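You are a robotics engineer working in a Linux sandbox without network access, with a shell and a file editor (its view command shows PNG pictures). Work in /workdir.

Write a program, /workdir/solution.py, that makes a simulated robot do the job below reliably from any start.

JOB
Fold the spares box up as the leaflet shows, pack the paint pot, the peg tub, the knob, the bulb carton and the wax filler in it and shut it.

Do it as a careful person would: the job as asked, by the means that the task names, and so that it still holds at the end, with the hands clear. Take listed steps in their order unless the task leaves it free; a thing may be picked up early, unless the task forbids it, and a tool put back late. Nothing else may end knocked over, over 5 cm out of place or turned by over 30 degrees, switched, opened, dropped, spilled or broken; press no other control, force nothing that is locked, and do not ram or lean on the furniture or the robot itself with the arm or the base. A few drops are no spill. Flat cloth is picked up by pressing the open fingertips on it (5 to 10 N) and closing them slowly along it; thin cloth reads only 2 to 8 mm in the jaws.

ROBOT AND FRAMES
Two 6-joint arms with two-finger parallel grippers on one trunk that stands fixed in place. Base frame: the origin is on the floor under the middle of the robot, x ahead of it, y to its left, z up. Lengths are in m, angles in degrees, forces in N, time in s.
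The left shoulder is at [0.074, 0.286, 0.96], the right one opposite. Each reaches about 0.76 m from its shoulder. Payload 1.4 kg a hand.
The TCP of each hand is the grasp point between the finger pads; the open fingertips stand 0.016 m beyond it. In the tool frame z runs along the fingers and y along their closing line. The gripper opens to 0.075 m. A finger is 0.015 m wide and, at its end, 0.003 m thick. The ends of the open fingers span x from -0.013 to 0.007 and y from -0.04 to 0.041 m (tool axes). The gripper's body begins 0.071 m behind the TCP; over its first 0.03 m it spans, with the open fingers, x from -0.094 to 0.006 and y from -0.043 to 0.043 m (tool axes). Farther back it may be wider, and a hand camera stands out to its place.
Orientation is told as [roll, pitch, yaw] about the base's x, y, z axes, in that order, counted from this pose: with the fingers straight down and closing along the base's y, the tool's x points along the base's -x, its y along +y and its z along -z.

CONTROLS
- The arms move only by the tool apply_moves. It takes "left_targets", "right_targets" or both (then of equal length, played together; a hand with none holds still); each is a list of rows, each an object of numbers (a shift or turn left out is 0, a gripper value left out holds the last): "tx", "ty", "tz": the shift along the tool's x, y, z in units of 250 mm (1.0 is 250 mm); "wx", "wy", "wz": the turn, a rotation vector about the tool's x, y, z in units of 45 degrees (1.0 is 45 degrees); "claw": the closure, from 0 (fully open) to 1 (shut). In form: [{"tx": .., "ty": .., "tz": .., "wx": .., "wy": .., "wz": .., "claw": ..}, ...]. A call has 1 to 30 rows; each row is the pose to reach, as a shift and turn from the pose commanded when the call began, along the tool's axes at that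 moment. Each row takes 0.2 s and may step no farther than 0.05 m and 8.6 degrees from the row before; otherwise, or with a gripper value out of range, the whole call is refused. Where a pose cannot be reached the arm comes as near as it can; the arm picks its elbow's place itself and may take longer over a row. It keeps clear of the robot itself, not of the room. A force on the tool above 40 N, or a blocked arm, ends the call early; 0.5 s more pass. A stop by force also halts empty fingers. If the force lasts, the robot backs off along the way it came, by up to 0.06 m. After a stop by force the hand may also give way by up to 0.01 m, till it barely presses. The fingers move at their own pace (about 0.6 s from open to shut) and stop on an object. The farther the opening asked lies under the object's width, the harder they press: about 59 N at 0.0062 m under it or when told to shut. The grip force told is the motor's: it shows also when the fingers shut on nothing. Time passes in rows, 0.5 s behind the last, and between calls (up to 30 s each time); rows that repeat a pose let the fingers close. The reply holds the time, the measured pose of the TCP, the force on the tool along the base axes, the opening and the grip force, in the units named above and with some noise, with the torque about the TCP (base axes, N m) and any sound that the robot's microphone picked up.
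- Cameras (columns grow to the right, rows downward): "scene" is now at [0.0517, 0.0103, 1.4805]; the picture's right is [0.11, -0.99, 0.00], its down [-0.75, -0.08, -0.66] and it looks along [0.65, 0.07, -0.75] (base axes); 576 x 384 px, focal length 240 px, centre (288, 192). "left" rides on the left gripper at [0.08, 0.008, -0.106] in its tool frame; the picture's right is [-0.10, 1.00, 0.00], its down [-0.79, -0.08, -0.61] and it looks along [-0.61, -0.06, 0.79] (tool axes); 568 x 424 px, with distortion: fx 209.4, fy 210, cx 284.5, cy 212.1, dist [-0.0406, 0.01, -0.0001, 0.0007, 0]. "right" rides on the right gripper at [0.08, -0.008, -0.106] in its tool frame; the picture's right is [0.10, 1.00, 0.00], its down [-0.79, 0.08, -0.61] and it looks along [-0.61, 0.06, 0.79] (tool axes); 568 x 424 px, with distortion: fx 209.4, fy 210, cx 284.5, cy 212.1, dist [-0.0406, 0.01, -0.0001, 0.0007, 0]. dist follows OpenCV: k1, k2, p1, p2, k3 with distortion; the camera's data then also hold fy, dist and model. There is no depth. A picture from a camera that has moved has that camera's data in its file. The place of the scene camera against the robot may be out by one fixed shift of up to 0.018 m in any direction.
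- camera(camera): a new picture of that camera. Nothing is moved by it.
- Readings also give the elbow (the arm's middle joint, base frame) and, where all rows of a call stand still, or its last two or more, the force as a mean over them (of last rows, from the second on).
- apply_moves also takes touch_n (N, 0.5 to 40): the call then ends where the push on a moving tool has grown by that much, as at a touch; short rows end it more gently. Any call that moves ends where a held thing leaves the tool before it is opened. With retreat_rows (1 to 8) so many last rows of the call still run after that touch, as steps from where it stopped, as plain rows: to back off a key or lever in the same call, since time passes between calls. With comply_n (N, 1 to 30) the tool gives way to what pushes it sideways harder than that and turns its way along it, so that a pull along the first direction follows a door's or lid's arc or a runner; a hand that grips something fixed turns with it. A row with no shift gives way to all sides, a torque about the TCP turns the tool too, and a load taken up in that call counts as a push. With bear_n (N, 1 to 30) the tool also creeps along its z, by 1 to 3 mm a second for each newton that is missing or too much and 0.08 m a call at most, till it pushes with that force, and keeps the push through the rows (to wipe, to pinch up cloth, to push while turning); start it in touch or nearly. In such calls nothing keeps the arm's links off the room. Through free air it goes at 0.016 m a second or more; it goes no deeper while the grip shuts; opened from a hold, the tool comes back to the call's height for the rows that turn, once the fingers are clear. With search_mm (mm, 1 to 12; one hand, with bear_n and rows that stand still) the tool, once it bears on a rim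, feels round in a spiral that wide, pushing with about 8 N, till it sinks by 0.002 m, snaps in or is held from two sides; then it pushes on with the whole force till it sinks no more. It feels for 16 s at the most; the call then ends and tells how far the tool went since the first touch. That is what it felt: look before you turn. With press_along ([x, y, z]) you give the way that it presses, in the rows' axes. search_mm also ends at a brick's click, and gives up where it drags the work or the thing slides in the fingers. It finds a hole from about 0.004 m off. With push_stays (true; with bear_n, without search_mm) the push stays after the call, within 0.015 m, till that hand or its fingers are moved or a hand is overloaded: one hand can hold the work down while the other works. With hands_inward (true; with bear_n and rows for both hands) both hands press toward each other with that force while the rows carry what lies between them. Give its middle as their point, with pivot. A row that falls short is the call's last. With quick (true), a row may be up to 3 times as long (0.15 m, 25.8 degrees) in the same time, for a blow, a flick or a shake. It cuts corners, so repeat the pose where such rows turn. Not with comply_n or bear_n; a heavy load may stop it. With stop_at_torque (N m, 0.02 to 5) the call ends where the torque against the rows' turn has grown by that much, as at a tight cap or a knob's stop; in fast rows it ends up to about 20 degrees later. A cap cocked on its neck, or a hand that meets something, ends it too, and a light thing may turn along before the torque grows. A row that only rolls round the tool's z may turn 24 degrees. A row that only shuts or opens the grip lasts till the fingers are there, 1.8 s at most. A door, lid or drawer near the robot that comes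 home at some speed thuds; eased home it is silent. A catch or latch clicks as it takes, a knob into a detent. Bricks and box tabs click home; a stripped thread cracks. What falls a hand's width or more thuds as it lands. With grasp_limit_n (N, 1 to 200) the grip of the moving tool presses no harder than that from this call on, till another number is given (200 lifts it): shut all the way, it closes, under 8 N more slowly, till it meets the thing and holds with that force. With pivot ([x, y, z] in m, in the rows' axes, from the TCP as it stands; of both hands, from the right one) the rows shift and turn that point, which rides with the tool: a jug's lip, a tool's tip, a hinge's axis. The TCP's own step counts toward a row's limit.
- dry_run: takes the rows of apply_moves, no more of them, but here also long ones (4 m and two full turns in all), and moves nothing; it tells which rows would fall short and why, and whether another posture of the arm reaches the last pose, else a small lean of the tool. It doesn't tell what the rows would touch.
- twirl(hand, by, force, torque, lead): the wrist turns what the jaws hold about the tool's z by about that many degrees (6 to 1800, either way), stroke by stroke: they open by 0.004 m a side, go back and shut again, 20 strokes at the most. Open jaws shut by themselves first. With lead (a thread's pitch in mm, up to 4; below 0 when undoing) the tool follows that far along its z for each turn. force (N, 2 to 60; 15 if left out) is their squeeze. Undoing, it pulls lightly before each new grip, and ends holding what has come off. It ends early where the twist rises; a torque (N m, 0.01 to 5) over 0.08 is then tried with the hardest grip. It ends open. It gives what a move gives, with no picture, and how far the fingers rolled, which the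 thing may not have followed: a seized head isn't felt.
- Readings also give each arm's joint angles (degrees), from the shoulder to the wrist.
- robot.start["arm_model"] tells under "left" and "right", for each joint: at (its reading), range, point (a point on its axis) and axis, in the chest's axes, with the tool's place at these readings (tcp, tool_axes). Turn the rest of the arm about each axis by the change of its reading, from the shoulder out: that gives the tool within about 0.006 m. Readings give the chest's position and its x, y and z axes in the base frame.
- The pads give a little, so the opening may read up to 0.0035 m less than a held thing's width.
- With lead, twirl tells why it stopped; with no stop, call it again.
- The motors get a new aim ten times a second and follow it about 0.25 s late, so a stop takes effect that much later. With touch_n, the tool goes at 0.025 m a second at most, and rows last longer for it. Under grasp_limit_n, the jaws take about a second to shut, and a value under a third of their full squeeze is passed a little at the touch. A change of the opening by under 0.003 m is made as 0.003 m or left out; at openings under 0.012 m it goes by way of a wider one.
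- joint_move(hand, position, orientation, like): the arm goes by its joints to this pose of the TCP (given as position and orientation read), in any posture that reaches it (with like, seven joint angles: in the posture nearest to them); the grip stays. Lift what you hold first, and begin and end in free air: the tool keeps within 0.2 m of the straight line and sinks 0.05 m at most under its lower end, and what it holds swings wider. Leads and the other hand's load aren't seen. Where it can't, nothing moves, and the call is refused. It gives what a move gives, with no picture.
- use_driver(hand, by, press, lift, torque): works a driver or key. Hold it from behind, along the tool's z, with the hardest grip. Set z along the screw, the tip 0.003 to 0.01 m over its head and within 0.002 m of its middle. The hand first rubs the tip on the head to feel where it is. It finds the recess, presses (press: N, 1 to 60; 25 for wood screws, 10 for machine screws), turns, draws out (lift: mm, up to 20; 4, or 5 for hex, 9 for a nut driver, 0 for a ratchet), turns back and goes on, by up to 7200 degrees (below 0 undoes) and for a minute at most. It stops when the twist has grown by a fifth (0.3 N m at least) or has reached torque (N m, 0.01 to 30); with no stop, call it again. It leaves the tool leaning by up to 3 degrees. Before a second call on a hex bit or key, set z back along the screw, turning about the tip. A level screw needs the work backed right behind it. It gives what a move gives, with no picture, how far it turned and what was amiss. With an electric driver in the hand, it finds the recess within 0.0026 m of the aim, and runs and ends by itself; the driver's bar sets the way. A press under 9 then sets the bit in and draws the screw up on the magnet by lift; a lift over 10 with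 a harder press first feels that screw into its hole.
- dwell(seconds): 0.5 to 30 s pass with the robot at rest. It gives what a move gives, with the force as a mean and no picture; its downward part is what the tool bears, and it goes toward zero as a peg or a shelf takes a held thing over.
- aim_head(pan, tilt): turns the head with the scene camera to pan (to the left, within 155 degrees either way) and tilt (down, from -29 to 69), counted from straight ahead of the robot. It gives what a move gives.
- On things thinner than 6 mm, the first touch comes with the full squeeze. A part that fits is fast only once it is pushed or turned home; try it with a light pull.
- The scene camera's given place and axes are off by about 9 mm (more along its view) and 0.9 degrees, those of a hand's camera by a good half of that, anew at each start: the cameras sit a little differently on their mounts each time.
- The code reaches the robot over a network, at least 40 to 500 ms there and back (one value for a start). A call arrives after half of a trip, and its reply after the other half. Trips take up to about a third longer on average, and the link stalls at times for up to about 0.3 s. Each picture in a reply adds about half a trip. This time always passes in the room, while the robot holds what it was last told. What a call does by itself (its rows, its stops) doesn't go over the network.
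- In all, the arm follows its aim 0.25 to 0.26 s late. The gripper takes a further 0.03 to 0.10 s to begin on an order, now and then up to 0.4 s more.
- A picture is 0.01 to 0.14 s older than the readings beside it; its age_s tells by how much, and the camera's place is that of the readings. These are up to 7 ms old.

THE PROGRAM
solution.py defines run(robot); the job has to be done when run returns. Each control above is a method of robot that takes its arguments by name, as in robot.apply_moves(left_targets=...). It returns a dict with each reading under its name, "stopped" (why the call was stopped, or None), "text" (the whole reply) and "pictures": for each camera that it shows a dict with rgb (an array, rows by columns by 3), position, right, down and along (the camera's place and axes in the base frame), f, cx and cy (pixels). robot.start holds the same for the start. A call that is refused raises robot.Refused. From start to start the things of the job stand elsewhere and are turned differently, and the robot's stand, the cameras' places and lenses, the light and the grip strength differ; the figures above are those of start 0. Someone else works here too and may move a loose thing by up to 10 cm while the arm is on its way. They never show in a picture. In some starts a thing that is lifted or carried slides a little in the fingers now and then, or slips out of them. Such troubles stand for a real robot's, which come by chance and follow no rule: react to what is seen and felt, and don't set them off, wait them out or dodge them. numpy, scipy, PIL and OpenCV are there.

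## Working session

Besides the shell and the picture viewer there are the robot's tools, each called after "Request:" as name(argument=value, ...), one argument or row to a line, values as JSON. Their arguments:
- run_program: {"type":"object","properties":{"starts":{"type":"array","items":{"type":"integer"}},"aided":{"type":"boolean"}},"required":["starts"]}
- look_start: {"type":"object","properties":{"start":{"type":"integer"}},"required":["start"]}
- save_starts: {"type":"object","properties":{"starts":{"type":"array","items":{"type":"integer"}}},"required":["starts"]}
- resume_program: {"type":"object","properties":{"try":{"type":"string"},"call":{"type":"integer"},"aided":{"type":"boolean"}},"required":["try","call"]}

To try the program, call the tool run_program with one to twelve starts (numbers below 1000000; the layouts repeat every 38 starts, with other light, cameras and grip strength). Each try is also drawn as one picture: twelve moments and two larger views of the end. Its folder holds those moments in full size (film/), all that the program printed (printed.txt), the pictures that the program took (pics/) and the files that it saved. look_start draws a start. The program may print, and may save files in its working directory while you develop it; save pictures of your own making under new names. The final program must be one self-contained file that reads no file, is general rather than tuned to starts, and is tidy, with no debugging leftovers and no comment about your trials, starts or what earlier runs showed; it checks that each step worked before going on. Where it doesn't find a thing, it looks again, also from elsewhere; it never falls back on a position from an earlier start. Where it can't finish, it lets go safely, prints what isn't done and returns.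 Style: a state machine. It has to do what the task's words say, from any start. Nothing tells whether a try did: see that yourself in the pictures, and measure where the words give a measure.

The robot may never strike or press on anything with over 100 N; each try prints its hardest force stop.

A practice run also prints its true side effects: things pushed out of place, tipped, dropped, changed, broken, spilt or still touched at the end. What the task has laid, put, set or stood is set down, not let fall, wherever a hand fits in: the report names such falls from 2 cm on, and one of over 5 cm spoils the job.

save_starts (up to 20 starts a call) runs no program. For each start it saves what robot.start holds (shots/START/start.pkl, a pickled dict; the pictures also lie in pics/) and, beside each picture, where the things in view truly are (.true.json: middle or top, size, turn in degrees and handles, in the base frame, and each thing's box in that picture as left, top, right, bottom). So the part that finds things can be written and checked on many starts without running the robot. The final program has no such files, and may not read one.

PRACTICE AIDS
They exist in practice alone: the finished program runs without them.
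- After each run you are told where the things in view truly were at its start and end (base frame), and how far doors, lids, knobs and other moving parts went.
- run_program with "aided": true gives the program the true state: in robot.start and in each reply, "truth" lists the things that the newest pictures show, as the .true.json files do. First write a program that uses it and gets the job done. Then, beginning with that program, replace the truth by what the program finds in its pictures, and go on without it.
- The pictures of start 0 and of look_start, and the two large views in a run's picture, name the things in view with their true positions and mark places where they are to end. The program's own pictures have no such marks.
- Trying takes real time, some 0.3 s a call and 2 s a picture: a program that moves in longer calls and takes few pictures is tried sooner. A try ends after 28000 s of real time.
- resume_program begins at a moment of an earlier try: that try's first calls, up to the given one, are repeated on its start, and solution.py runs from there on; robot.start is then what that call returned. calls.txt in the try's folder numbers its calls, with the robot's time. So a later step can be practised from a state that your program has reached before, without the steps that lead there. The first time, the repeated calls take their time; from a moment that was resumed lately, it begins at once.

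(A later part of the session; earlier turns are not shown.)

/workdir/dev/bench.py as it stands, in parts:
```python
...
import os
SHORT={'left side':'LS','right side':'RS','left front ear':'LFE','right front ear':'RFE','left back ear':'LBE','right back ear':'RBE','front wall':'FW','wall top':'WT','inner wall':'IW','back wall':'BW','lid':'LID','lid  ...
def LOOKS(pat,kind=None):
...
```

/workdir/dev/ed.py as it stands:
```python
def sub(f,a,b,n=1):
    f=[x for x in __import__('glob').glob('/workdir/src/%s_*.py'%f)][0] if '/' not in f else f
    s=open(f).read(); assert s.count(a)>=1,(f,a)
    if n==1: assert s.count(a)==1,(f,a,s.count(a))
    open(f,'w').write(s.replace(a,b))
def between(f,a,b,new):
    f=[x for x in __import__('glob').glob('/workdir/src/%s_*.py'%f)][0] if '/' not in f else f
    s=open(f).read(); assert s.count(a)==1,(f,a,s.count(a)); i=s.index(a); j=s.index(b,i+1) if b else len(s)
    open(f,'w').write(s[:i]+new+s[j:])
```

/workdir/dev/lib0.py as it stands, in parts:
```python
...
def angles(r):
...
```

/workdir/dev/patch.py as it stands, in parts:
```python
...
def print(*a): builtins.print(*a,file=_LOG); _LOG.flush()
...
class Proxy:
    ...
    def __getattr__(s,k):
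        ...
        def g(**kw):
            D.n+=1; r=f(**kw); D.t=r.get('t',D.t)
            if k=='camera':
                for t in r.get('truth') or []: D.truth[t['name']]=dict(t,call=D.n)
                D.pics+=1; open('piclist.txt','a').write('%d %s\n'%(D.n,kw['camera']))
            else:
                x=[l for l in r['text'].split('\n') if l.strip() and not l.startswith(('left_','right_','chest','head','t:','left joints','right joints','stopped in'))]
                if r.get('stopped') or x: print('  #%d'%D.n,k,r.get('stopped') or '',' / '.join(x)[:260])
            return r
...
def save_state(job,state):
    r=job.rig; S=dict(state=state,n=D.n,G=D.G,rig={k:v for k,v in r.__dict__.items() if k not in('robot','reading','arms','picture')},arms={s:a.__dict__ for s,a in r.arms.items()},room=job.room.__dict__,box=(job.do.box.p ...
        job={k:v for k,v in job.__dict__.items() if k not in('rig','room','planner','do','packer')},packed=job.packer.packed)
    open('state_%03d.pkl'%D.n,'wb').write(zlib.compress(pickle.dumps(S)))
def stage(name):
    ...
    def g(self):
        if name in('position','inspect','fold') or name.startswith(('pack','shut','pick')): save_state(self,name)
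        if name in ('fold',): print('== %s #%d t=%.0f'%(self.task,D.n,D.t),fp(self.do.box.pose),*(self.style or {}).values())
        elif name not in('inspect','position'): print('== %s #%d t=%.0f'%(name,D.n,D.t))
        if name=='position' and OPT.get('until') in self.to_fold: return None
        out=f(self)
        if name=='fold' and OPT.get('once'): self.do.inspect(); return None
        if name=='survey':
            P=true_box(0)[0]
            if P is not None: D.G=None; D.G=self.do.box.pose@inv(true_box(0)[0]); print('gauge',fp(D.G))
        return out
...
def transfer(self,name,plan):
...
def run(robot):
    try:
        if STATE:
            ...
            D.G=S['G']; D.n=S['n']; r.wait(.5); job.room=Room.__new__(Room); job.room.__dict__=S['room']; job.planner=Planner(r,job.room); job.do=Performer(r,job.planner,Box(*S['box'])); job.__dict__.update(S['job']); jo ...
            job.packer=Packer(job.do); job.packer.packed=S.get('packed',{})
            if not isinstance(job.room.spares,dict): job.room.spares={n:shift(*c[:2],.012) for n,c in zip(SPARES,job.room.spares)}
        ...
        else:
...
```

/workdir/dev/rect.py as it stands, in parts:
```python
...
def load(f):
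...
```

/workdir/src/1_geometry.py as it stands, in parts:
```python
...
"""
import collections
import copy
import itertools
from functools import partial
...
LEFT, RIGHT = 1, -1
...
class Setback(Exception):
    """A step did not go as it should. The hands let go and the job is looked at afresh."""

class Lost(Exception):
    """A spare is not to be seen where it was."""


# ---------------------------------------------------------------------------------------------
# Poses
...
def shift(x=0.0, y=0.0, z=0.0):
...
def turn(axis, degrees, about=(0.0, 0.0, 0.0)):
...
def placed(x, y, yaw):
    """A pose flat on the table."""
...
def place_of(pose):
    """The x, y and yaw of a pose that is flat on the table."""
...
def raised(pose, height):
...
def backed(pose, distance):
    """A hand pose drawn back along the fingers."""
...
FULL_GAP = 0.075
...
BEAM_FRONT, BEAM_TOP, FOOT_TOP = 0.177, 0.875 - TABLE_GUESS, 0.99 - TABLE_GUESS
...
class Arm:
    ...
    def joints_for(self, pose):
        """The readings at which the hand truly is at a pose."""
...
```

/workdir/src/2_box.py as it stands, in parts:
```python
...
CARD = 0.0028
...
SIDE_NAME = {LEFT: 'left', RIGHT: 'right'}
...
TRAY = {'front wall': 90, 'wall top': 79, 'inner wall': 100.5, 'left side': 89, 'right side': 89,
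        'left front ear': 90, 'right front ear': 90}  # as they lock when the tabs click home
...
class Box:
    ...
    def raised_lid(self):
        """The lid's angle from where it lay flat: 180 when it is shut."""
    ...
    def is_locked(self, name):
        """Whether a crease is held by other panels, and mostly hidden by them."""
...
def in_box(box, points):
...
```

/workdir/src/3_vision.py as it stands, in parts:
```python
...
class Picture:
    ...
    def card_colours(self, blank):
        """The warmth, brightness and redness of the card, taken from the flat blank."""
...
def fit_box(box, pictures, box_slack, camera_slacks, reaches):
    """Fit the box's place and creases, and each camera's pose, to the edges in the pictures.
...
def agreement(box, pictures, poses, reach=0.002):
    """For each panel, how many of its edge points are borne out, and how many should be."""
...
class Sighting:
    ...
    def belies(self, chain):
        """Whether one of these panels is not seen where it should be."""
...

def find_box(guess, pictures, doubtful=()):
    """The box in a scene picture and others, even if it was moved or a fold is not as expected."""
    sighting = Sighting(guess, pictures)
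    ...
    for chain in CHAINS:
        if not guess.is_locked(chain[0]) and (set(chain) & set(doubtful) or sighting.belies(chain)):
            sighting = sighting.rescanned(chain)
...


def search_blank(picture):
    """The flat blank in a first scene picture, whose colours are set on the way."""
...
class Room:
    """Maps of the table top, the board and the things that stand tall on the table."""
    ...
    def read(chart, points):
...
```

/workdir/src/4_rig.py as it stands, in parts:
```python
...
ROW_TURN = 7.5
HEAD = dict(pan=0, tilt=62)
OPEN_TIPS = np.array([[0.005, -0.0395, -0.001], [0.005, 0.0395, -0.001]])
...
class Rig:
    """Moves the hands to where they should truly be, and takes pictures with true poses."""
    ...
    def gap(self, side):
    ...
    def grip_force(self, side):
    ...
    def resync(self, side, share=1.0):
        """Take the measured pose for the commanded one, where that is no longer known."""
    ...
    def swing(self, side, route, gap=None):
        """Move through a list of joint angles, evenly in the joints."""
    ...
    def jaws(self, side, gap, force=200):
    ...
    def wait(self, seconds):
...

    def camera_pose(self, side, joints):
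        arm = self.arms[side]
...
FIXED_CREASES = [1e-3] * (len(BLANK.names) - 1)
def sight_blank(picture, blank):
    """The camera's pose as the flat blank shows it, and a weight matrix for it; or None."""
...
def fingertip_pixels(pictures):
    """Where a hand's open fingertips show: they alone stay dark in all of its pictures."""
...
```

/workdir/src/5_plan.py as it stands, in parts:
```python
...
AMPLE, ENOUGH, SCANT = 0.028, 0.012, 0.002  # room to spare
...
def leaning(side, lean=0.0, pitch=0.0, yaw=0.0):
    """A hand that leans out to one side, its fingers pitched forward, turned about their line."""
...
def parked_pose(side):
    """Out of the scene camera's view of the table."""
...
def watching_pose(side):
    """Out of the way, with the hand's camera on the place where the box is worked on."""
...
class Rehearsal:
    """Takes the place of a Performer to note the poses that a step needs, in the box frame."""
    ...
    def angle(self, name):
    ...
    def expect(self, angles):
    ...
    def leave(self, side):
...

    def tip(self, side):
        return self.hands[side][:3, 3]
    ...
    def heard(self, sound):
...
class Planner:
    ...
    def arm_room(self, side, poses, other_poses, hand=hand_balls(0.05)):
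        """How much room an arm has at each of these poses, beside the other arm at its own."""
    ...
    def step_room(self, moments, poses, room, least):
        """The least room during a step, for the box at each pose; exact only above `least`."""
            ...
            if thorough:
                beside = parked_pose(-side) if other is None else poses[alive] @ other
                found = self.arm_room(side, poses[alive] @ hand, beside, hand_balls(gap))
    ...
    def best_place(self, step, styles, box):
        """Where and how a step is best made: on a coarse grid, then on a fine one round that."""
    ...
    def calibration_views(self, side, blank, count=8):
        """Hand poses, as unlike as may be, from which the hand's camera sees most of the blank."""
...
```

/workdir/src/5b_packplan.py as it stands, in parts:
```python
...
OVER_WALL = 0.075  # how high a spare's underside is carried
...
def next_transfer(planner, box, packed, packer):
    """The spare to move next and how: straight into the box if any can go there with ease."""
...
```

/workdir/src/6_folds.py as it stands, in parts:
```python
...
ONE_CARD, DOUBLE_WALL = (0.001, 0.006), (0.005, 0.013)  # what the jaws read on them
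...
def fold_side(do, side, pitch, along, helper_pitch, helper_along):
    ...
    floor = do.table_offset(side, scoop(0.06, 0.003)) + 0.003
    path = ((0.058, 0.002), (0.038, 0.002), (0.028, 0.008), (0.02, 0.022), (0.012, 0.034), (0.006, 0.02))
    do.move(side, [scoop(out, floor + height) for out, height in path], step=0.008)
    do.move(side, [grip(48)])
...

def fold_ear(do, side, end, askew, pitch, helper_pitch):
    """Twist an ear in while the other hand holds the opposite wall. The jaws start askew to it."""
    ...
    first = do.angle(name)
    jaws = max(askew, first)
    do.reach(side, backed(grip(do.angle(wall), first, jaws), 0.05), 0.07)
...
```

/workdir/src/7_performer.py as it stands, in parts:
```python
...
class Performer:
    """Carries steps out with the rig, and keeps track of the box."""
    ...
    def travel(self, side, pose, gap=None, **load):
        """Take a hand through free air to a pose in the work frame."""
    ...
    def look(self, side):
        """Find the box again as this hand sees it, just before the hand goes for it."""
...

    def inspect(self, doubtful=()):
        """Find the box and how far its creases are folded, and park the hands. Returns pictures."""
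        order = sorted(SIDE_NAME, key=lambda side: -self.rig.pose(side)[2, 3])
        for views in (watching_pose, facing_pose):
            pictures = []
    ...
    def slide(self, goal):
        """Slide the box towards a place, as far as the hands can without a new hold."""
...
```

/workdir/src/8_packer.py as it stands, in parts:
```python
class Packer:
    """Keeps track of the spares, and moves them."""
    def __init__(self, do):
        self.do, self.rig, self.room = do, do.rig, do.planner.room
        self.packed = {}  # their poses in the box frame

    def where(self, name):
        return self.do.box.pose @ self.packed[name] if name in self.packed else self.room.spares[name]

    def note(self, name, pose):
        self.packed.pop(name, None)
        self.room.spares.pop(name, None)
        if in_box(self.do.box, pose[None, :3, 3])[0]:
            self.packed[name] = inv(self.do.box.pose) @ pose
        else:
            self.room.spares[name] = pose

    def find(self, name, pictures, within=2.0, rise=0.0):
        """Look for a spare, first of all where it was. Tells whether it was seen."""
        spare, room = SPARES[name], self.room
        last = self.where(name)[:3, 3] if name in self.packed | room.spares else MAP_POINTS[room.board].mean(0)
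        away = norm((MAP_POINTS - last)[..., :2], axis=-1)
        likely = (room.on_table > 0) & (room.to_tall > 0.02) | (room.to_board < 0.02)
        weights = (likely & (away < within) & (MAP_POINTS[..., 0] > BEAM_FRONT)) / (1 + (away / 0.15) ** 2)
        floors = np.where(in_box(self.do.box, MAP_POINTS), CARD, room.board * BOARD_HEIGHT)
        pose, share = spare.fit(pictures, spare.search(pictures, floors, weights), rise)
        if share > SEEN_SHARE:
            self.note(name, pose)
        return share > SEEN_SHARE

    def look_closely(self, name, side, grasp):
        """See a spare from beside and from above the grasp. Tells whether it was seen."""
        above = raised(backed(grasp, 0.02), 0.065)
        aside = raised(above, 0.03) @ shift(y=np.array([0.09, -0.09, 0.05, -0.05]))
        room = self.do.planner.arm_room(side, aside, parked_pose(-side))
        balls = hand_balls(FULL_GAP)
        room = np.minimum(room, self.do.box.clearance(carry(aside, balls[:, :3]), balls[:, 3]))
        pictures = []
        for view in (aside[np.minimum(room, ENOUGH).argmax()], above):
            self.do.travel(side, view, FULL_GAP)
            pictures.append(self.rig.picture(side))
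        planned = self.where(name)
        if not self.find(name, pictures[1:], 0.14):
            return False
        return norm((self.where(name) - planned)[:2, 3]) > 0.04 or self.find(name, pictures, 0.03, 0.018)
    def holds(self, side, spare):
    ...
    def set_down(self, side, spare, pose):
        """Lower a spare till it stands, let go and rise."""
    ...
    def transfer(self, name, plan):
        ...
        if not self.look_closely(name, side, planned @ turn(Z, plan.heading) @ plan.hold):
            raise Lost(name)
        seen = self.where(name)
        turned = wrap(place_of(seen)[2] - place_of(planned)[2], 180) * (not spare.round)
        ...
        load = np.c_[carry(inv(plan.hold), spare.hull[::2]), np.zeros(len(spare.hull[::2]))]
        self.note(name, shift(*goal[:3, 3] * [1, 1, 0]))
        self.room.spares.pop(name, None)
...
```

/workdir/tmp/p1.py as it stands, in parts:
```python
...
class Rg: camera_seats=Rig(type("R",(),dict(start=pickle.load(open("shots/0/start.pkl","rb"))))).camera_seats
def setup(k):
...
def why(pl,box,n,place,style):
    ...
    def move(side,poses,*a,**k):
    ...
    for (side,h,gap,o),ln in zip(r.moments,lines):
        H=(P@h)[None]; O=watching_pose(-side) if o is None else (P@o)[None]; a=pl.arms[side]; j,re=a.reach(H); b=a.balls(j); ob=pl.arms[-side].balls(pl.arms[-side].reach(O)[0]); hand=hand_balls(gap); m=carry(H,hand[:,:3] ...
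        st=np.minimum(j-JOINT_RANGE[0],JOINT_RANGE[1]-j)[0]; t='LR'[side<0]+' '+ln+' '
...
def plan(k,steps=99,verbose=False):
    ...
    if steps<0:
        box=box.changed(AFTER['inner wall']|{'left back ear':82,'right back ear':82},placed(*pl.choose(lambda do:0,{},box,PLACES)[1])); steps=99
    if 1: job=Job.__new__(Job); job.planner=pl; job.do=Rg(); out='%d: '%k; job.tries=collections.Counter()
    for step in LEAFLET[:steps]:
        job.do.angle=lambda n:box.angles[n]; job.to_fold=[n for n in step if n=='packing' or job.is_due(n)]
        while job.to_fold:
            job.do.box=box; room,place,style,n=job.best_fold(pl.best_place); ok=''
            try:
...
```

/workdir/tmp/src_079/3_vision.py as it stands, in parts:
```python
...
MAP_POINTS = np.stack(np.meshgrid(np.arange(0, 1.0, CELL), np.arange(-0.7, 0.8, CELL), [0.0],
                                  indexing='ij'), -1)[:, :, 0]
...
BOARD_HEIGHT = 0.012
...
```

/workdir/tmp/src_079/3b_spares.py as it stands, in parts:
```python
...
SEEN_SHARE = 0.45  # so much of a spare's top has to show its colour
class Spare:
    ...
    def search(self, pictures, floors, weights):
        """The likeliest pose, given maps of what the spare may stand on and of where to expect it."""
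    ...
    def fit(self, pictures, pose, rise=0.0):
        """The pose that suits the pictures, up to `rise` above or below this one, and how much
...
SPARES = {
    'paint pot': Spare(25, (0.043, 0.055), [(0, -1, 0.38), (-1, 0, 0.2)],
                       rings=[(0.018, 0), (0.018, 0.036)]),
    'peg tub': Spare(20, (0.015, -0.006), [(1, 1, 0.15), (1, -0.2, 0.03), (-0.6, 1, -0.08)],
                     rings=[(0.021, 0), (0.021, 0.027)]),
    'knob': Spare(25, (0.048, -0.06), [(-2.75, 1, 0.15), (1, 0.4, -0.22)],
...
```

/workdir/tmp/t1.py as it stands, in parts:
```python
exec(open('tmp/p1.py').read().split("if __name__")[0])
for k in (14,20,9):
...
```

```bash
cd /workdir && cat > src/9_job.py <<'EOF'
# ---------------------------------------------------------------------------------------------
# The job as a state machine: each state is a method that returns the next one
# ---------------------------------------------------------------------------------------------

# A task: the crease that shows it done and from what angle on, its moves, and the styles in which
# these can be made, the best first.
Task = collections.namedtuple('Task', 'crease least step styles')


def side_task(side):
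    return Task(f'{SIDE_NAME[side]} side', 35, partial(fold_side, side=side),
                dict(pitch=(20, 30, 8, 38, -5), along=(0, -0.04, 0.04),
                     helper_pitch=(15, 30, 0), helper_along=(0, 0.035, -0.045)))


def ear_task(side, end):
    return Task(f'{SIDE_NAME[side]} {end} ear', 60, partial(fold_ear, side=side, end=end),
                dict(pitch=(0, 10, -10, 20, -20), helper_pitch=(20,)))


def lid_flap_task(name):
    return Task(name, 35, partial(fold_lid_flap, name=name),
                dict(pitch=(30, 38, 20), share=(1, 0),
                     holder=(('front', 0), ('front', 20), ('side', 5), ('side', -10))))


def further_task(name, least):
    return Task(name, least, partial(fold_further, name=name),
                dict(side=(LEFT, RIGHT), pitch=(30, 20, 38, 10)))


# The leaflet's steps in their order; the tasks within one step are free.
LEAFLET = [
    {'left side': side_task(LEFT)},
    {'left side further': further_task('left side', 62)},
    {'right side': side_task(RIGHT)},
    {'right side further': further_task('right side', 62)},
    {f'{name} {end} ear': ear_task(side, end)
     for side, name in SIDE_NAME.items() for end in ('front', 'back')},
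    {'front wall': Task('front wall', 18, raise_front_wall,
                        dict(side=(LEFT, RIGHT), slide=(0.09, 0.05, 0.12), pitch=(-15,)))},
    {'inner wall': Task('inner wall', None, roll_front_wall,
                        dict(side=(RIGHT, LEFT), lean=(0, 10), helper_pitch=(0, -15, 15)))},
    {name: lid_flap_task(name) for name in ('lid flap', 'left lid wing', 'right lid wing')},
    {f'{name} further': further_task(name, least)
     for name, least in (('lid flap', 55), ('left lid wing', 78), ('right lid wing', 78))},
    {'back wall': Task('back wall', 25, raise_back_wall,
                       dict(side=(LEFT, RIGHT), pitch=(20, 30), lean=(0, 20), along=(0.04,)))},
    {'packing': Task(None, None, reach_into_box,
                     dict(side=(RIGHT, LEFT), pitch=(10, 25), heading=(0, 45)))},
    {'shutting': Task('lid', 160, shut_lid,
                      dict(side=(LEFT, RIGHT), pitch=(25, 35, 15), lean=(10, 20, 0)))},
    {'pressing': Task('lid', 174, press_lid,
                      dict(side=(LEFT, RIGHT), pitch=(20, 35), lean=(10, 30)))}]
TASKS = {name: task for step in LEAFLET for name, task in step.items()}
LAST_STEPS = LEAFLET[-4:]  # all that can still be done once the lid has left the table
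MOST_TRIES, MOST_SETBACKS = 5, 30


class Job:
    def __init__(self, robot):
        self.rig = Rig(robot)
        self.room = self.planner = self.do = self.packer = None
        self.due = self.task = self.style = self.just_folded = None
        self.tries = collections.Counter()

    def run(self, state):
        while state:
            try:
                state = state()
            except Setback as setback:
                print(f'Setback: {setback}.')
                self.tries['setbacks'] += 1
                state = self.recover if self.tries['setbacks'] < MOST_SETBACKS else self.give_up

    def survey(self):
        """Clear the view, and find the blank, the table's edges and what else stands there."""
        rig = self.rig
        for side, arm in rig.arms.items():
            x, y, _ = rig.pose(side)[:3, 3]
            bearing = np.degrees(np.arctan2(y - arm.foot[1], 0.25))
            lifted = shift(max(x, 0.3), y, 0.3) @ turn(Z, bearing) @ leaning(side, pitch=30)
            rig.swing(side, [arm.joints_for(lifted), arm.joints_for(parked_pose(side))], FULL_GAP)
        rig.aim_head(HEAD_PANS[self.tries['setbacks'] % len(HEAD_PANS)])
        rig.scene_error, rig.colours = np.eye(4), {}
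        picture = rig.picture()
        blank, poses, _ = fit_box(search_blank(picture), [picture],
                                  np.r_[0.02, 0.02, 4, FIXED_CREASES], [(0.012, 0.015)],
                                  (0.02, 0.02, 0.01, 0.006, 0.003, 0.003))
        found, expected = agreement(blank, [picture], poses).sum(1)
        if found < max(60, 0.7 * expected):
            raise Setback('the flat blank is not to be seen')
        rig.scene_error, picture.pose = inv(picture.pose) @ poses[0], poses[0]
        rig.colours[None] = picture.card_colours(blank)
        self.room = Room(picture, blank)
        self.planner = Planner(rig, self.room)
        self.do = Performer(rig, self.planner, blank)
        self.packer = Packer(self.do)
        for name in SPARES:
            self.packer.find(name, [picture], 0.2)
        return self.calibrate

    def calibrate(self):
        """Let each hand see the blank from all sides, to learn where the hands truly are."""
        rig, blank, sightings, fingertips = self.rig, self.do.box, [], {}
        for side in rig.arms:
            pictures = []
            for pose in self.planner.calibration_views(side, blank):
                self.do.travel(side, pose, FULL_GAP)
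                pictures.append(rig.picture(side))
                sighting = sight_blank(pictures[-1], blank)
                if sighting:
                    sightings.append((side, pictures[-1], *sighting))
                    if sum(seen[0] == side for seen in sightings) == 1:
                        calibrate(rig, sightings, fingertips)
            self.do.leave(side)
            colours = [picture.colours for by, picture, *_ in sightings if by == side]
            if len(colours) < 5:
                raise Setback('the blank was not seen often enough')
            fingertips[side], rig.colours[side] = fingertip_pixels(pictures), np.median(colours, 0)
        picture = rig.picture()
        found, expected = agreement(blank, [picture], [picture.pose]).sum(1)
        if found < 0.7 * expected:
            raise Setback('the blank was moved')
        calibrate(rig, sightings, fingertips)
        self.due = list(LEAFLET[0])
        return self.inspect

    def inspect(self):
        """See how far the job has got, and take up the first step that is not done."""
        pictures = self.do.inspect(self.just_folded)
        self.just_folded = None
        if self.do.box.raised_lid() < 75:
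            self.packer.take_stock(pictures)
        for step in LAST_STEPS if self.do.box.raised_lid() > 25 else LEAFLET:
            self.due = [name for name in step if self.is_due(name)]
            if self.due:
                return self.position
        print('Done: the box is folded, packed and shut.')
        return None

    def is_due(self, name):
        box, (crease, least, *_) = self.do.box, TASKS[name]
        if name == 'packing':
            return len(self.packer.packed) < len(SPARES)
        if name == 'inner wall':
            return not box.is_locked(crease)
        return (box.raised_lid() if crease == 'lid' else box.angles[crease]) < least

    def best_task(self, plan):
        """Of the tasks that are due, the first with ample room, or else the one with the most."""
        plans = []
        for name in self.due:
            plans.append((*plan(TASKS[name].step, TASKS[name].styles, self.do.box), name))
            if plans[-1][0] > AMPLE - 0.008:
                break
        return max(plans, key=lambda plan: plan[0])

    def position(self):
        """Slide the box to where both arms can do one of the tasks that are due."""
        room, _, self.style, self.task = self.best_task(
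            partial(self.planner.choose, places=place_of(self.do.box.pose)[None]))
        if room < ENOUGH:
            best, place, _, task = self.best_task(self.planner.best_place)
            if best > room + 0.005 and self.tries[task, 'slide'] < 6:
                self.tries[task, 'slide'] += 1
                self.do.slide(place)
                return self.inspect
        if self.style is None:
            return self.give_up
        return self.pack if self.task == 'packing' else self.fold

    def fold(self):
        """Make one fold; the next look at the box tells whether it has held."""
        self.tries[self.task] += 1
        if self.tries[self.task] > MOST_TRIES:
            return self.give_up
        self.just_folded = TASKS[self.task].crease
        TASKS[self.task].step(self.do, **self.style)
        return self.inspect

    def pack(self):
        """Move one spare into the box, or nearer to it."""
        if self.packer.missing():
            return self.seek
        name, plan = next_transfer(self.planner, self.do.box, self.packer.packed, self.style['side'])
        self.tries[name] += 1
        if self.tries[name] > 2 * MOST_TRIES:
            return self.give_up
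        self.packer.transfer(name, plan)
        return self.inspect

    def seek(self):
        """Look all over the table for what is missing: with the head, then with each hand."""
        def all_found(picture):
            return all([self.packer.find(name, [picture]) for name in self.packer.missing()])

        self.tries['seeking'] += 1
        rig = self.rig
        for side, view in self.packer.search_views():
            self.do.travel(side, view, FULL_GAP)
            found = all_found(rig.picture(side))
            self.do.leave(side)
            if found:
                break
        else:
            for pan in HEAD_PANS[::-1]:
                rig.aim_head(pan)
                all_found(rig.picture())
        if self.tries['seeking'] > 2 * MOST_TRIES or self.packer.missing():
            return self.give_up
        return self.pack

    def recover(self):
        """Let go of everything and draw back."""
        if self.due is None:
            return self.survey
        if self.task == 'inner wall' and self.do.heard('click'):
            self.do.expect(TRAY)
        self.do.withdraw()
        return self.inspect

    def give_up(self):
        """Let go of everything, and tell what is left to do."""
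        if self.due is None:
            print('Not done: anything, as the blank was not found.')
            return None
        self.do.withdraw()
        print('Not done:', ', '.join(name for name in TASKS if self.is_due(name)))
        return None


def run(robot):
    job = Job(robot)
    job.run(job.survey)
EOF
cat > tmp/e.py <<'EOF'
exec(open('dev/ed.py').read())
sub('1','import collections\n','import collections\nimport contextlib\n')
between('1','class Lost(Exception)','# ------','')
sub('4',"HEAD = dict(pan=0, tilt=62)","HEAD_PANS, HEAD_TILT = (0, 25, -25), 62")
sub('4',"    def camera_pose(self","    def aim_head(self, pan):\n        self.note(self.robot.aim_head(pan=pan, tilt=HEAD_TILT))\n\n    def camera_pose(self")
sub('3',"def find_box(guess, pictures, doubtful=()):","def find_box(guess, pictures, doubtful=None):")
sub('3',"(set(chain) & set(doubtful) or sighting.belies(chain))","(doubtful in chain or sighting.belies(chain))")
sub('7',"def inspect(self, doubtful=()):","def inspect(self, doubtful=None):")
sub('7',"""        order = sorted(SIDE_NAME, key=lambda side: -self.rig.pose(side)[2, 3])
        for views""","""        order = self.higher_first()
        for views""")
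sub('7',"    def tip(self, side):","""    def higher_first(self):
        return sorted(SIDE_NAME, key=lambda side: -self.rig.pose(side)[2, 3])

    def withdraw(self):
        \"\"\"Let go, draw back along the fingers and park. A hand that is stopped tries again later.\"\"\"
        rig = self.rig
        for side in SIDE_NAME:
            rig.resync(side)
            if rig.grip_force(side) > 5 and rig.gap(side) > ONE_CARD[0]:
                with contextlib.suppress(Setback):
                    rig.jaws(side, rig.gap(side) + 0.022)
        for back, aside in ((0.04, 0), (0, 0), (0, 0.04)):
            for side in self.higher_first():
                clear = shift(y=aside * side) @ backed(rig.pose(side), back)
                if rig.pose(side)[2, 3] < 0.075:
                    with contextlib.suppress(Setback):
                        rig.move(side, [clear, raised(clear, 0.06)], step=0.012)
        for side in self.higher_first() * 2:
            with contextlib.suppress(Setback):
                self.leave(side)

    def tip(self, side):""")
sub('6',"def fold_ear(do, side, end, askew, pitch, helper_pitch):","def fold_ear(do, side, end, pitch, helper_pitch):")
sub('6',"jaws = max(askew, first)","jaws = max(45, first)")
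sub('6',"""    path = ((0.058, 0.002), (0.038, 0.002), (0.028, 0.008), (0.02, 0.022), (0.012, 0.034), (0.006, 0.02))
""","""    skim = np.interp(do.angle(name), (8, 18), (0.003, 0.006))
    path = ((0.058, skim), (0.038, skim), (0.028, 0.009), (0.02, 0.022), (0.012, 0.034), (0.006, 0.02))
""")
# packer
between('8',"        self.packed = {}","    def look_closely",'''        self.packed = {}  # their poses in the box frame
        self.last_known = dict.fromkeys(SPARES, MAP_POINTS[self.room.board].mean(0))

    def where(self, name):
        return self.do.box.pose @ self.packed[name] if name in self.packed else self.room.spares[name]

    def missing(self):
        return [name for name in SPARES if name not in self.packed | self.room.spares]

    def forget(self, name, last_known):
        self.packed.pop(name, None)
        self.room.spares.pop(name, None)
        self.last_known[name] = last_known

    def note(self, name, pose):
        self.forget(name, pose[:3, 3])
        if in_box(self.do.box, pose[None, :3, 3])[0]:
            self.packed[name] = inv(self.do.box.pose) @ pose
        else:
            self.room.spares[name] = pose

    def find(self, name, pictures, within=2.0, rise=0.0):
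        """Look for a spare, first of all where it was. Tells whether it was seen."""
        spare, room = SPARES[name], self.room
        last = self.where(name)[:3, 3] if name in self.packed else self.last_known[name]
        away = norm((MAP_POINTS - last)[..., :2], axis=-1)
        likely = (room.on_table > 0) & (room.to_tall > 0.02) | (room.to_board < 0.02)
        weights = (likely & (away < within) & (MAP_POINTS[..., 0] > BEAM_FRONT)) / (1 + (away / 0.15) ** 2)
        floors = np.where(in_box(self.do.box, MAP_POINTS), CARD, room.board * BOARD_HEIGHT)
        pose, share = spare.fit(pictures, spare.search(pictures, floors, weights), rise)
        if share > SEEN_SHARE:
            self.note(name, pose)
        return share > SEEN_SHARE

    def take_stock(self, pictures):
        """See where each spare is now. One counts as packed only while it is seen in the box."""
        for name in SPARES:
            seen = any(self.find(name, [picture], 0.14) for picture in pictures)
            if name in self.packed and not seen:
                self.forget(name, self.where(name)[:3, 3])

    def search_views(self):
        """Hands and their poses from which to see the table, the nearest to the missing first."""
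        views = [(side, turn(Z, -side * bearing, arm.foot) @ shift(arm.foot[0] + out, arm.foot[1], 0.2)
                  @ leaning(side, pitch=pitch))
                 for side, arm in self.rig.arms.items() for bearing in range(-20, 61, 20)
                 for out, pitch in ((0.33, 0), (0.5, 30))]
        views = [(side, view) for side, view in views
                 if self.do.planner.arm_room(side, view, parked_pose(-side)) > ENOUGH]
        last = self.last_known[self.missing()[0]]
        return sorted(views, key=lambda view: norm(view[1][:3, 3] - last))

''')
sub('8',"            raise Lost(name)\n","            self.forget(name, planned[:3, 3])\n            return\n")
between('8',"        self.note(name, shift(*goal[:3, 3] * [1, 1, 0]))",None,'''        self.forget(name, seen[:3, 3])
        try:
            rig.move(side, [lifted], step=0.012)
            self.do.travel(side, raised(goal @ plan.hold, OVER_WALL), load=load)
            if in_box(box, goal[None, :3, 3])[0]:
                self.do.look(side)
                goal = self.do.box.pose @ inv(box.pose) @ goal
            self.set_down(side, spare, goal @ plan.hold)
            self.note(name, goal)
        except Setback:
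            self.forget(name, rig.pose(side)[:3, 3])
            rig.wait(1)
            if self.holds(side, spare) and rig.grip_force(side) > 3:
                rig.move(side, [raised(rig.pose(side), max(0, lifted[2, 3] - rig.pose(side)[2, 3]))])
                self.do.travel(side, lifted, load=load)
                self.set_down(side, spare, grasp)
                self.note(name, seen)
            raise


''')
sub('dev/patch.py',"OPT.get('until') in self.to_fold","OPT.get('until') in self.due")
sub('dev/patch.py',"packed=job.packer.packed)","packed=job.packer.packed,last=job.packer.last_known)")
sub('dev/patch.py',"job.packer.packed=S.get('packed',{})","job.packer.packed=S.get('packed',{}); job.packer.last_known=S['last']")
sub('dev/patch.py',"'stopped in'))]","'stopped in','stops so far'))]")
sub('dev/sm',"'lid':'LID'","'shutting':'LID','pressing':'PR'")
sub('tmp/p1.py',"job.do.angle=lambda n:box.angles[n]; job.to_fold=[n for n in step if n=='packing' or job.is_due(n)]","job.do.box=box; job.due=[n for n in step if n=='packing' or job.is_due(n)]")
sub('tmp/p1.py',"job.to_fold","job.due",2)
sub('tmp/p1.py',"best_fold","best_task"); sub('tmp/p1.py',"FOLDS","TASKS",2); sub('tmp/p1.py',"watching_pose(-side)","parked_pose(-side)")
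sub('tmp/p1.py',"'lid':'LID'","'shutting':'LID'")
sub('tmp/p1.py',"AFTER['inner wall']|","TRAY|")
EOF
python3 tmp/e.py && grep -n "doubtful\|find_box" tmp/b6.py dev/bench.py | head; (time OMP_NUM_THREADS=1 timeout 570 python3 tmp/p1.py 20 30 33 7 0 12 v) 2>&1 | tail -40
```

```text
tmp/b6.py:17:    s=find_box(b,P,c if mode=='angle' else ()) if 'find_box' in globals() else Sighting(b,P).checked()
fine: 7 0 12
20: 
 LS 8 [42 22 44] [30, 0.04, 30, -0.045] !no hand can  R meet_edg:106 room 8; L fold_sid:182 room 8; L fold_sid:179 trunk 9
30: 
 LS -16 [40 14  6] [20, 0, 15, 0]  box -16; L fold_sid:179 room -16
 RS 5 [35 19 26] [30, -0.04, 15, 0.035]  R twist_up:157 trunk 5; L take:61 trunk 6; R fold_sid:182 room 6; R twist_up:157 far 11
 RBE 2 [35 22  4] [20, 20]  L let_go:71 room 2; L let_go:71 trunk 2; R fold_ear:213 far 3; box 4
 RW 1 [30 16 18] [38, 0, ('side', -10)]  R fold_lid:303 room 1; L fold_lid:299 trunk 5
33: 
 LS 3 [42 23 32] [38, 0, 30, 0]  L fold_sid:179 trunk 3; box 4; L fold_sid:179 room 4; R meet_edg:106 room 8
 RW 11 [31 11 38] [38, 0, ('side', -10)]  R fold_lid:303 room 11; R twist_up:157 far 12; L fold_lid:299 trunk 13

real	2m6.769s
user	3m28.569s
sys	0m16.387s
```

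```bash
cd /workdir && cat tmp/m2.py | head -30; python3 tmp/m2.py 20 30 33 && echo ok; (OMP_NUM_THREADS=1 nohup python3 tmp/p1.py v > tmp/p1.out 2>&1 &)
```

```text
exec(open('tmp/m1.py').read().split("if __name__")[0])
tile([cv2.resize(draw(k),None,fx=2,fy=2,interpolation=cv2.INTER_NEAREST) for k in map(int,sys.argv[1:])],3)
ok
```

View /workdir/tmp/a.png

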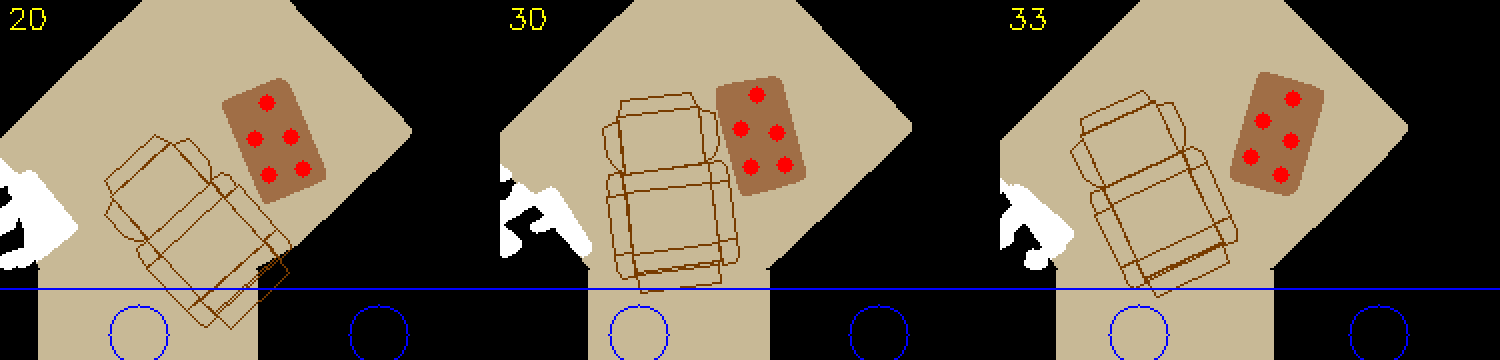

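```bash
cd /workdir && cat > tmp/p2.py <<'EOF'
exec(open('tmp/p1.py').read().split("if __name__")[0])
pl,box=setup(30); print(place_of(box.pose))
for n in ('left side','right side'):
  for place in ([.42,.22,28],[.40,.2,20],[.44,.24,36],[.38,.2,10],[.42,.26,20]):
    best=None
    T=TASKS[n]
    for st in itertools.product(*T.styles.values()):
        st=dict(zip(T.styles,st)); r=Rehearsal(box); T.step(r,**st)
        v=pl.step_room(r.moments,placed(*np.array([place]).T),np.array([1.]),best[0] if best else -1)[0]
        if not best or v>best[0]: best=(v,st)
    print(n,place,list(best[1].values()),why(pl,box,n,place,best[1]))
EOF
OMP_NUM_THREADS=1 python3 tmp/p2.py; grep -n "" src/6_folds.py | sed -n '170,190p'
```

```text
[0.3523 0.2173 7.4776]
left side [0.42, 0.22, 28] [38, -0.04, 15, -0.045] L fold_sid:186 trunk -32
left side [0.4, 0.2, 20] [38, -0.04, 15, 0] L fold_sid:182 room -30; L fold_sid:179 trunk -30; R lift:118 far -26
left side [0.44, 0.24, 36] [30, -0.04, 30, 0] L fold_sid:179 room -30; L fold_sid:179 trunk -30
left side [0.38, 0.2, 10] [-5, 0.04, 15, -0.045] L fold_sid:179 room -34
left side [0.42, 0.26, 20] [-5, 0.04, 30, 0] L fold_sid:179 room -47
right side [0.42, 0.22, 28] [38, -0.04, 15, 0] R pin:83 far -17
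right side [0.4, 0.2, 20] [38, -0.04, 15, 0] box -7; R fold_sid:186 room -5
right side [0.44, 0.24, 36] [30, 0, 15, 0] R pin:83 far -102
right side [0.38, 0.2, 10] [38, -0.04, 15, 0] R twist_up:157 far -48
right side [0.42, 0.26, 20] [38, -0.04, 15, 0] R twist_up:157 far -90
170:
171:
172:def fold_side(do, side, pitch, along, helper_pitch, helper_along):
173:    name = f'{SIDE_NAME[side]} side'
174:    scoop = partial(scoop_pose, name, 42, pitch, 0.03, along=along)
175:    grip = partial(flap_grip, name, pitch=pitch, along=along)
176:    start = start_side_by_wall if do.angle(f'{SIDE_NAME[-side]} side') > 50 else start_side_by_edge
177:    start(do, side, helper_pitch, helper_along)
178:    do.expect({name: max(18, do.angle(name))})
179:    do.reach(side, scoop(0.062, 0.05), 0.03)
180:    pinned = pin(do, -side, shift(helper_along) @ pin_pose(-side, 0.0, helper_pitch + 5), 10)
181:    do.look(side)
182:    do.move(side, [scoop(0.06, 0.014)])
183:    floor = do.table_offset(side, scoop(0.06, 0.003)) + 0.003
184:    skim = np.interp(do.angle(name), (8, 18), (0.003, 0.006))
185:    path = ((0.058, skim), (0.038, skim), (0.028, 0.009), (0.02, 0.022), (0.012, 0.034), (0.006, 0.02))
186:    do.move(side, [scoop(out, floor + height) for out, height in path], step=0.008)
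187:    do.move(side, [grip(48)])
188:    do.grip(side, ONE_CARD)
189:    unpin(do, -side, pinned)
190:    do.leave(-side)
```

```bash
cd /workdir && python3 - <<'EOF'
import json
for k in (30,):
    for t in json.load(open(f'shots/{k}/pics/000_scene.true.json')): 
        if isinstance(t,dict) and 'spares box ' not in t['name']: print({a:b for a,b in t.items() if a in('name','centre','size','yaw','top')})
EOF
cat > tmp/p2.py <<'EOF'
exec(open('tmp/p1.py').read().split("if __name__")[0])
pl,box=setup(30); print(place_of(box.pose))
for n,ex in (('left side',dict(pitch=(20,38,-5,-25,-40))),('right side',{})):
    T=TASKS[n]; r=pl.best_place(T.step,T.styles|ex,box); print(n,r,why(pl,box,n,r[1],r[2]) if r[2] else '')
EOF
OMP_NUM_THREADS=1 python3 tmp/p2.py
```

```text
[0.3523 0.2173 7.4776]
left side (np.float64(-0.0159), array([0.4043, 0.1461, 6.    ]), {'pitch': 20, 'along': 0, 'helper_pitch': 15, 'helper_along': 0}) box -16; L fold_sid:179 room -16
right side (np.float64(0.006749999709427357), array([ 0.3733,  0.2026, 20.    ]), {'pitch': 38, 'along': -0.04, 'helper_pitch': 15, 'helper_along': 0.035}) box 7; R fold_sid:182 room 8; R twist_up:157 far 10; R twist_up:157 trunk 11
```

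View /workdir/shots/30/pics/000_scene.png

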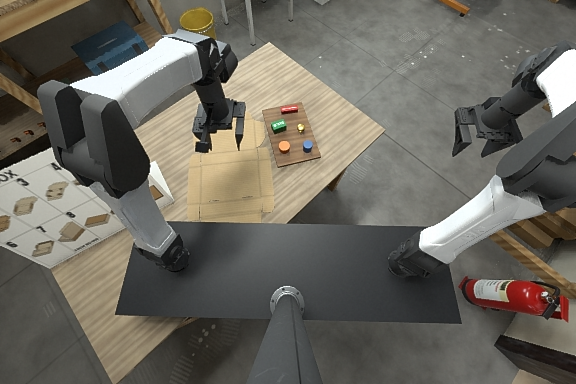

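```bash
cd /workdir && pkill -f tmp/p1.py; cat > tmp/e.py <<'EOF'
exec(open('dev/ed.py').read())
between('9',"# A task:","def side_task",'''# A task: a crease and the angles of it at which the task is due, its moves, and the styles in
# which these can be made, the best first.
Task = collections.namedtuple('Task', 'crease due step styles')
STANDS = 35  # from this angle on, the jaws get round a flap without a scoop


''')
sub('9',"side', 35, partial","side', (-90, STANDS), partial")
sub('9',"ear', 60, partial","ear', (-90, 60), partial")
sub('9',"Task(name, 35, partial","Task(name, (-90, STANDS), partial")
sub('9',"Task(name, least, partial","Task(name, (STANDS, least), partial")
between('9',"    {'left side': side_task(LEFT)},","    {f'{name} {end} ear'","""    {f'{name} further': further_task(name, 62) for name in ('left side', 'right side')},
    {f'{name} side': side_task(side) for side, name in SIDE_NAME.items()},
""")
sub('9',"'front wall', 18,","'front wall', (-90, 18),")
sub('9',"'back wall', 25,","'back wall', (-90, 25),")
sub('9',"'lid', 160,","'lid', (-90, 160),")
sub('9',"'lid', 174,","'lid', (160, 174),")
sub('9',"box, (crease, least, *_) = self.do.box, TASKS[name]","box, task = self.do.box, TASKS[name]")
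sub('9',"box.is_locked(crease)","box.is_locked(name)")
sub('9',"        return (box.raised_lid() if crease == 'lid' else box.angles[crease]) < least","        angle = box.raised_lid() if task.crease == 'lid' else box.angles[task.crease]\n        return task.due[0] <= angle < task.due[1]")
sub('9',"self.due = list(LEAFLET[0])","self.due = []")
EOF
python3 tmp/e.py; (OMP_NUM_THREADS=1 nohup python3 tmp/p1.py v > tmp/p1.out 2>&1 &) ; dev/build snap=side,ear,wall,wing,flap,shutting,pressing; sed -i 's/w!=.lid. and //' dev/patch.py; dev/build
```

```text
(no output)
```

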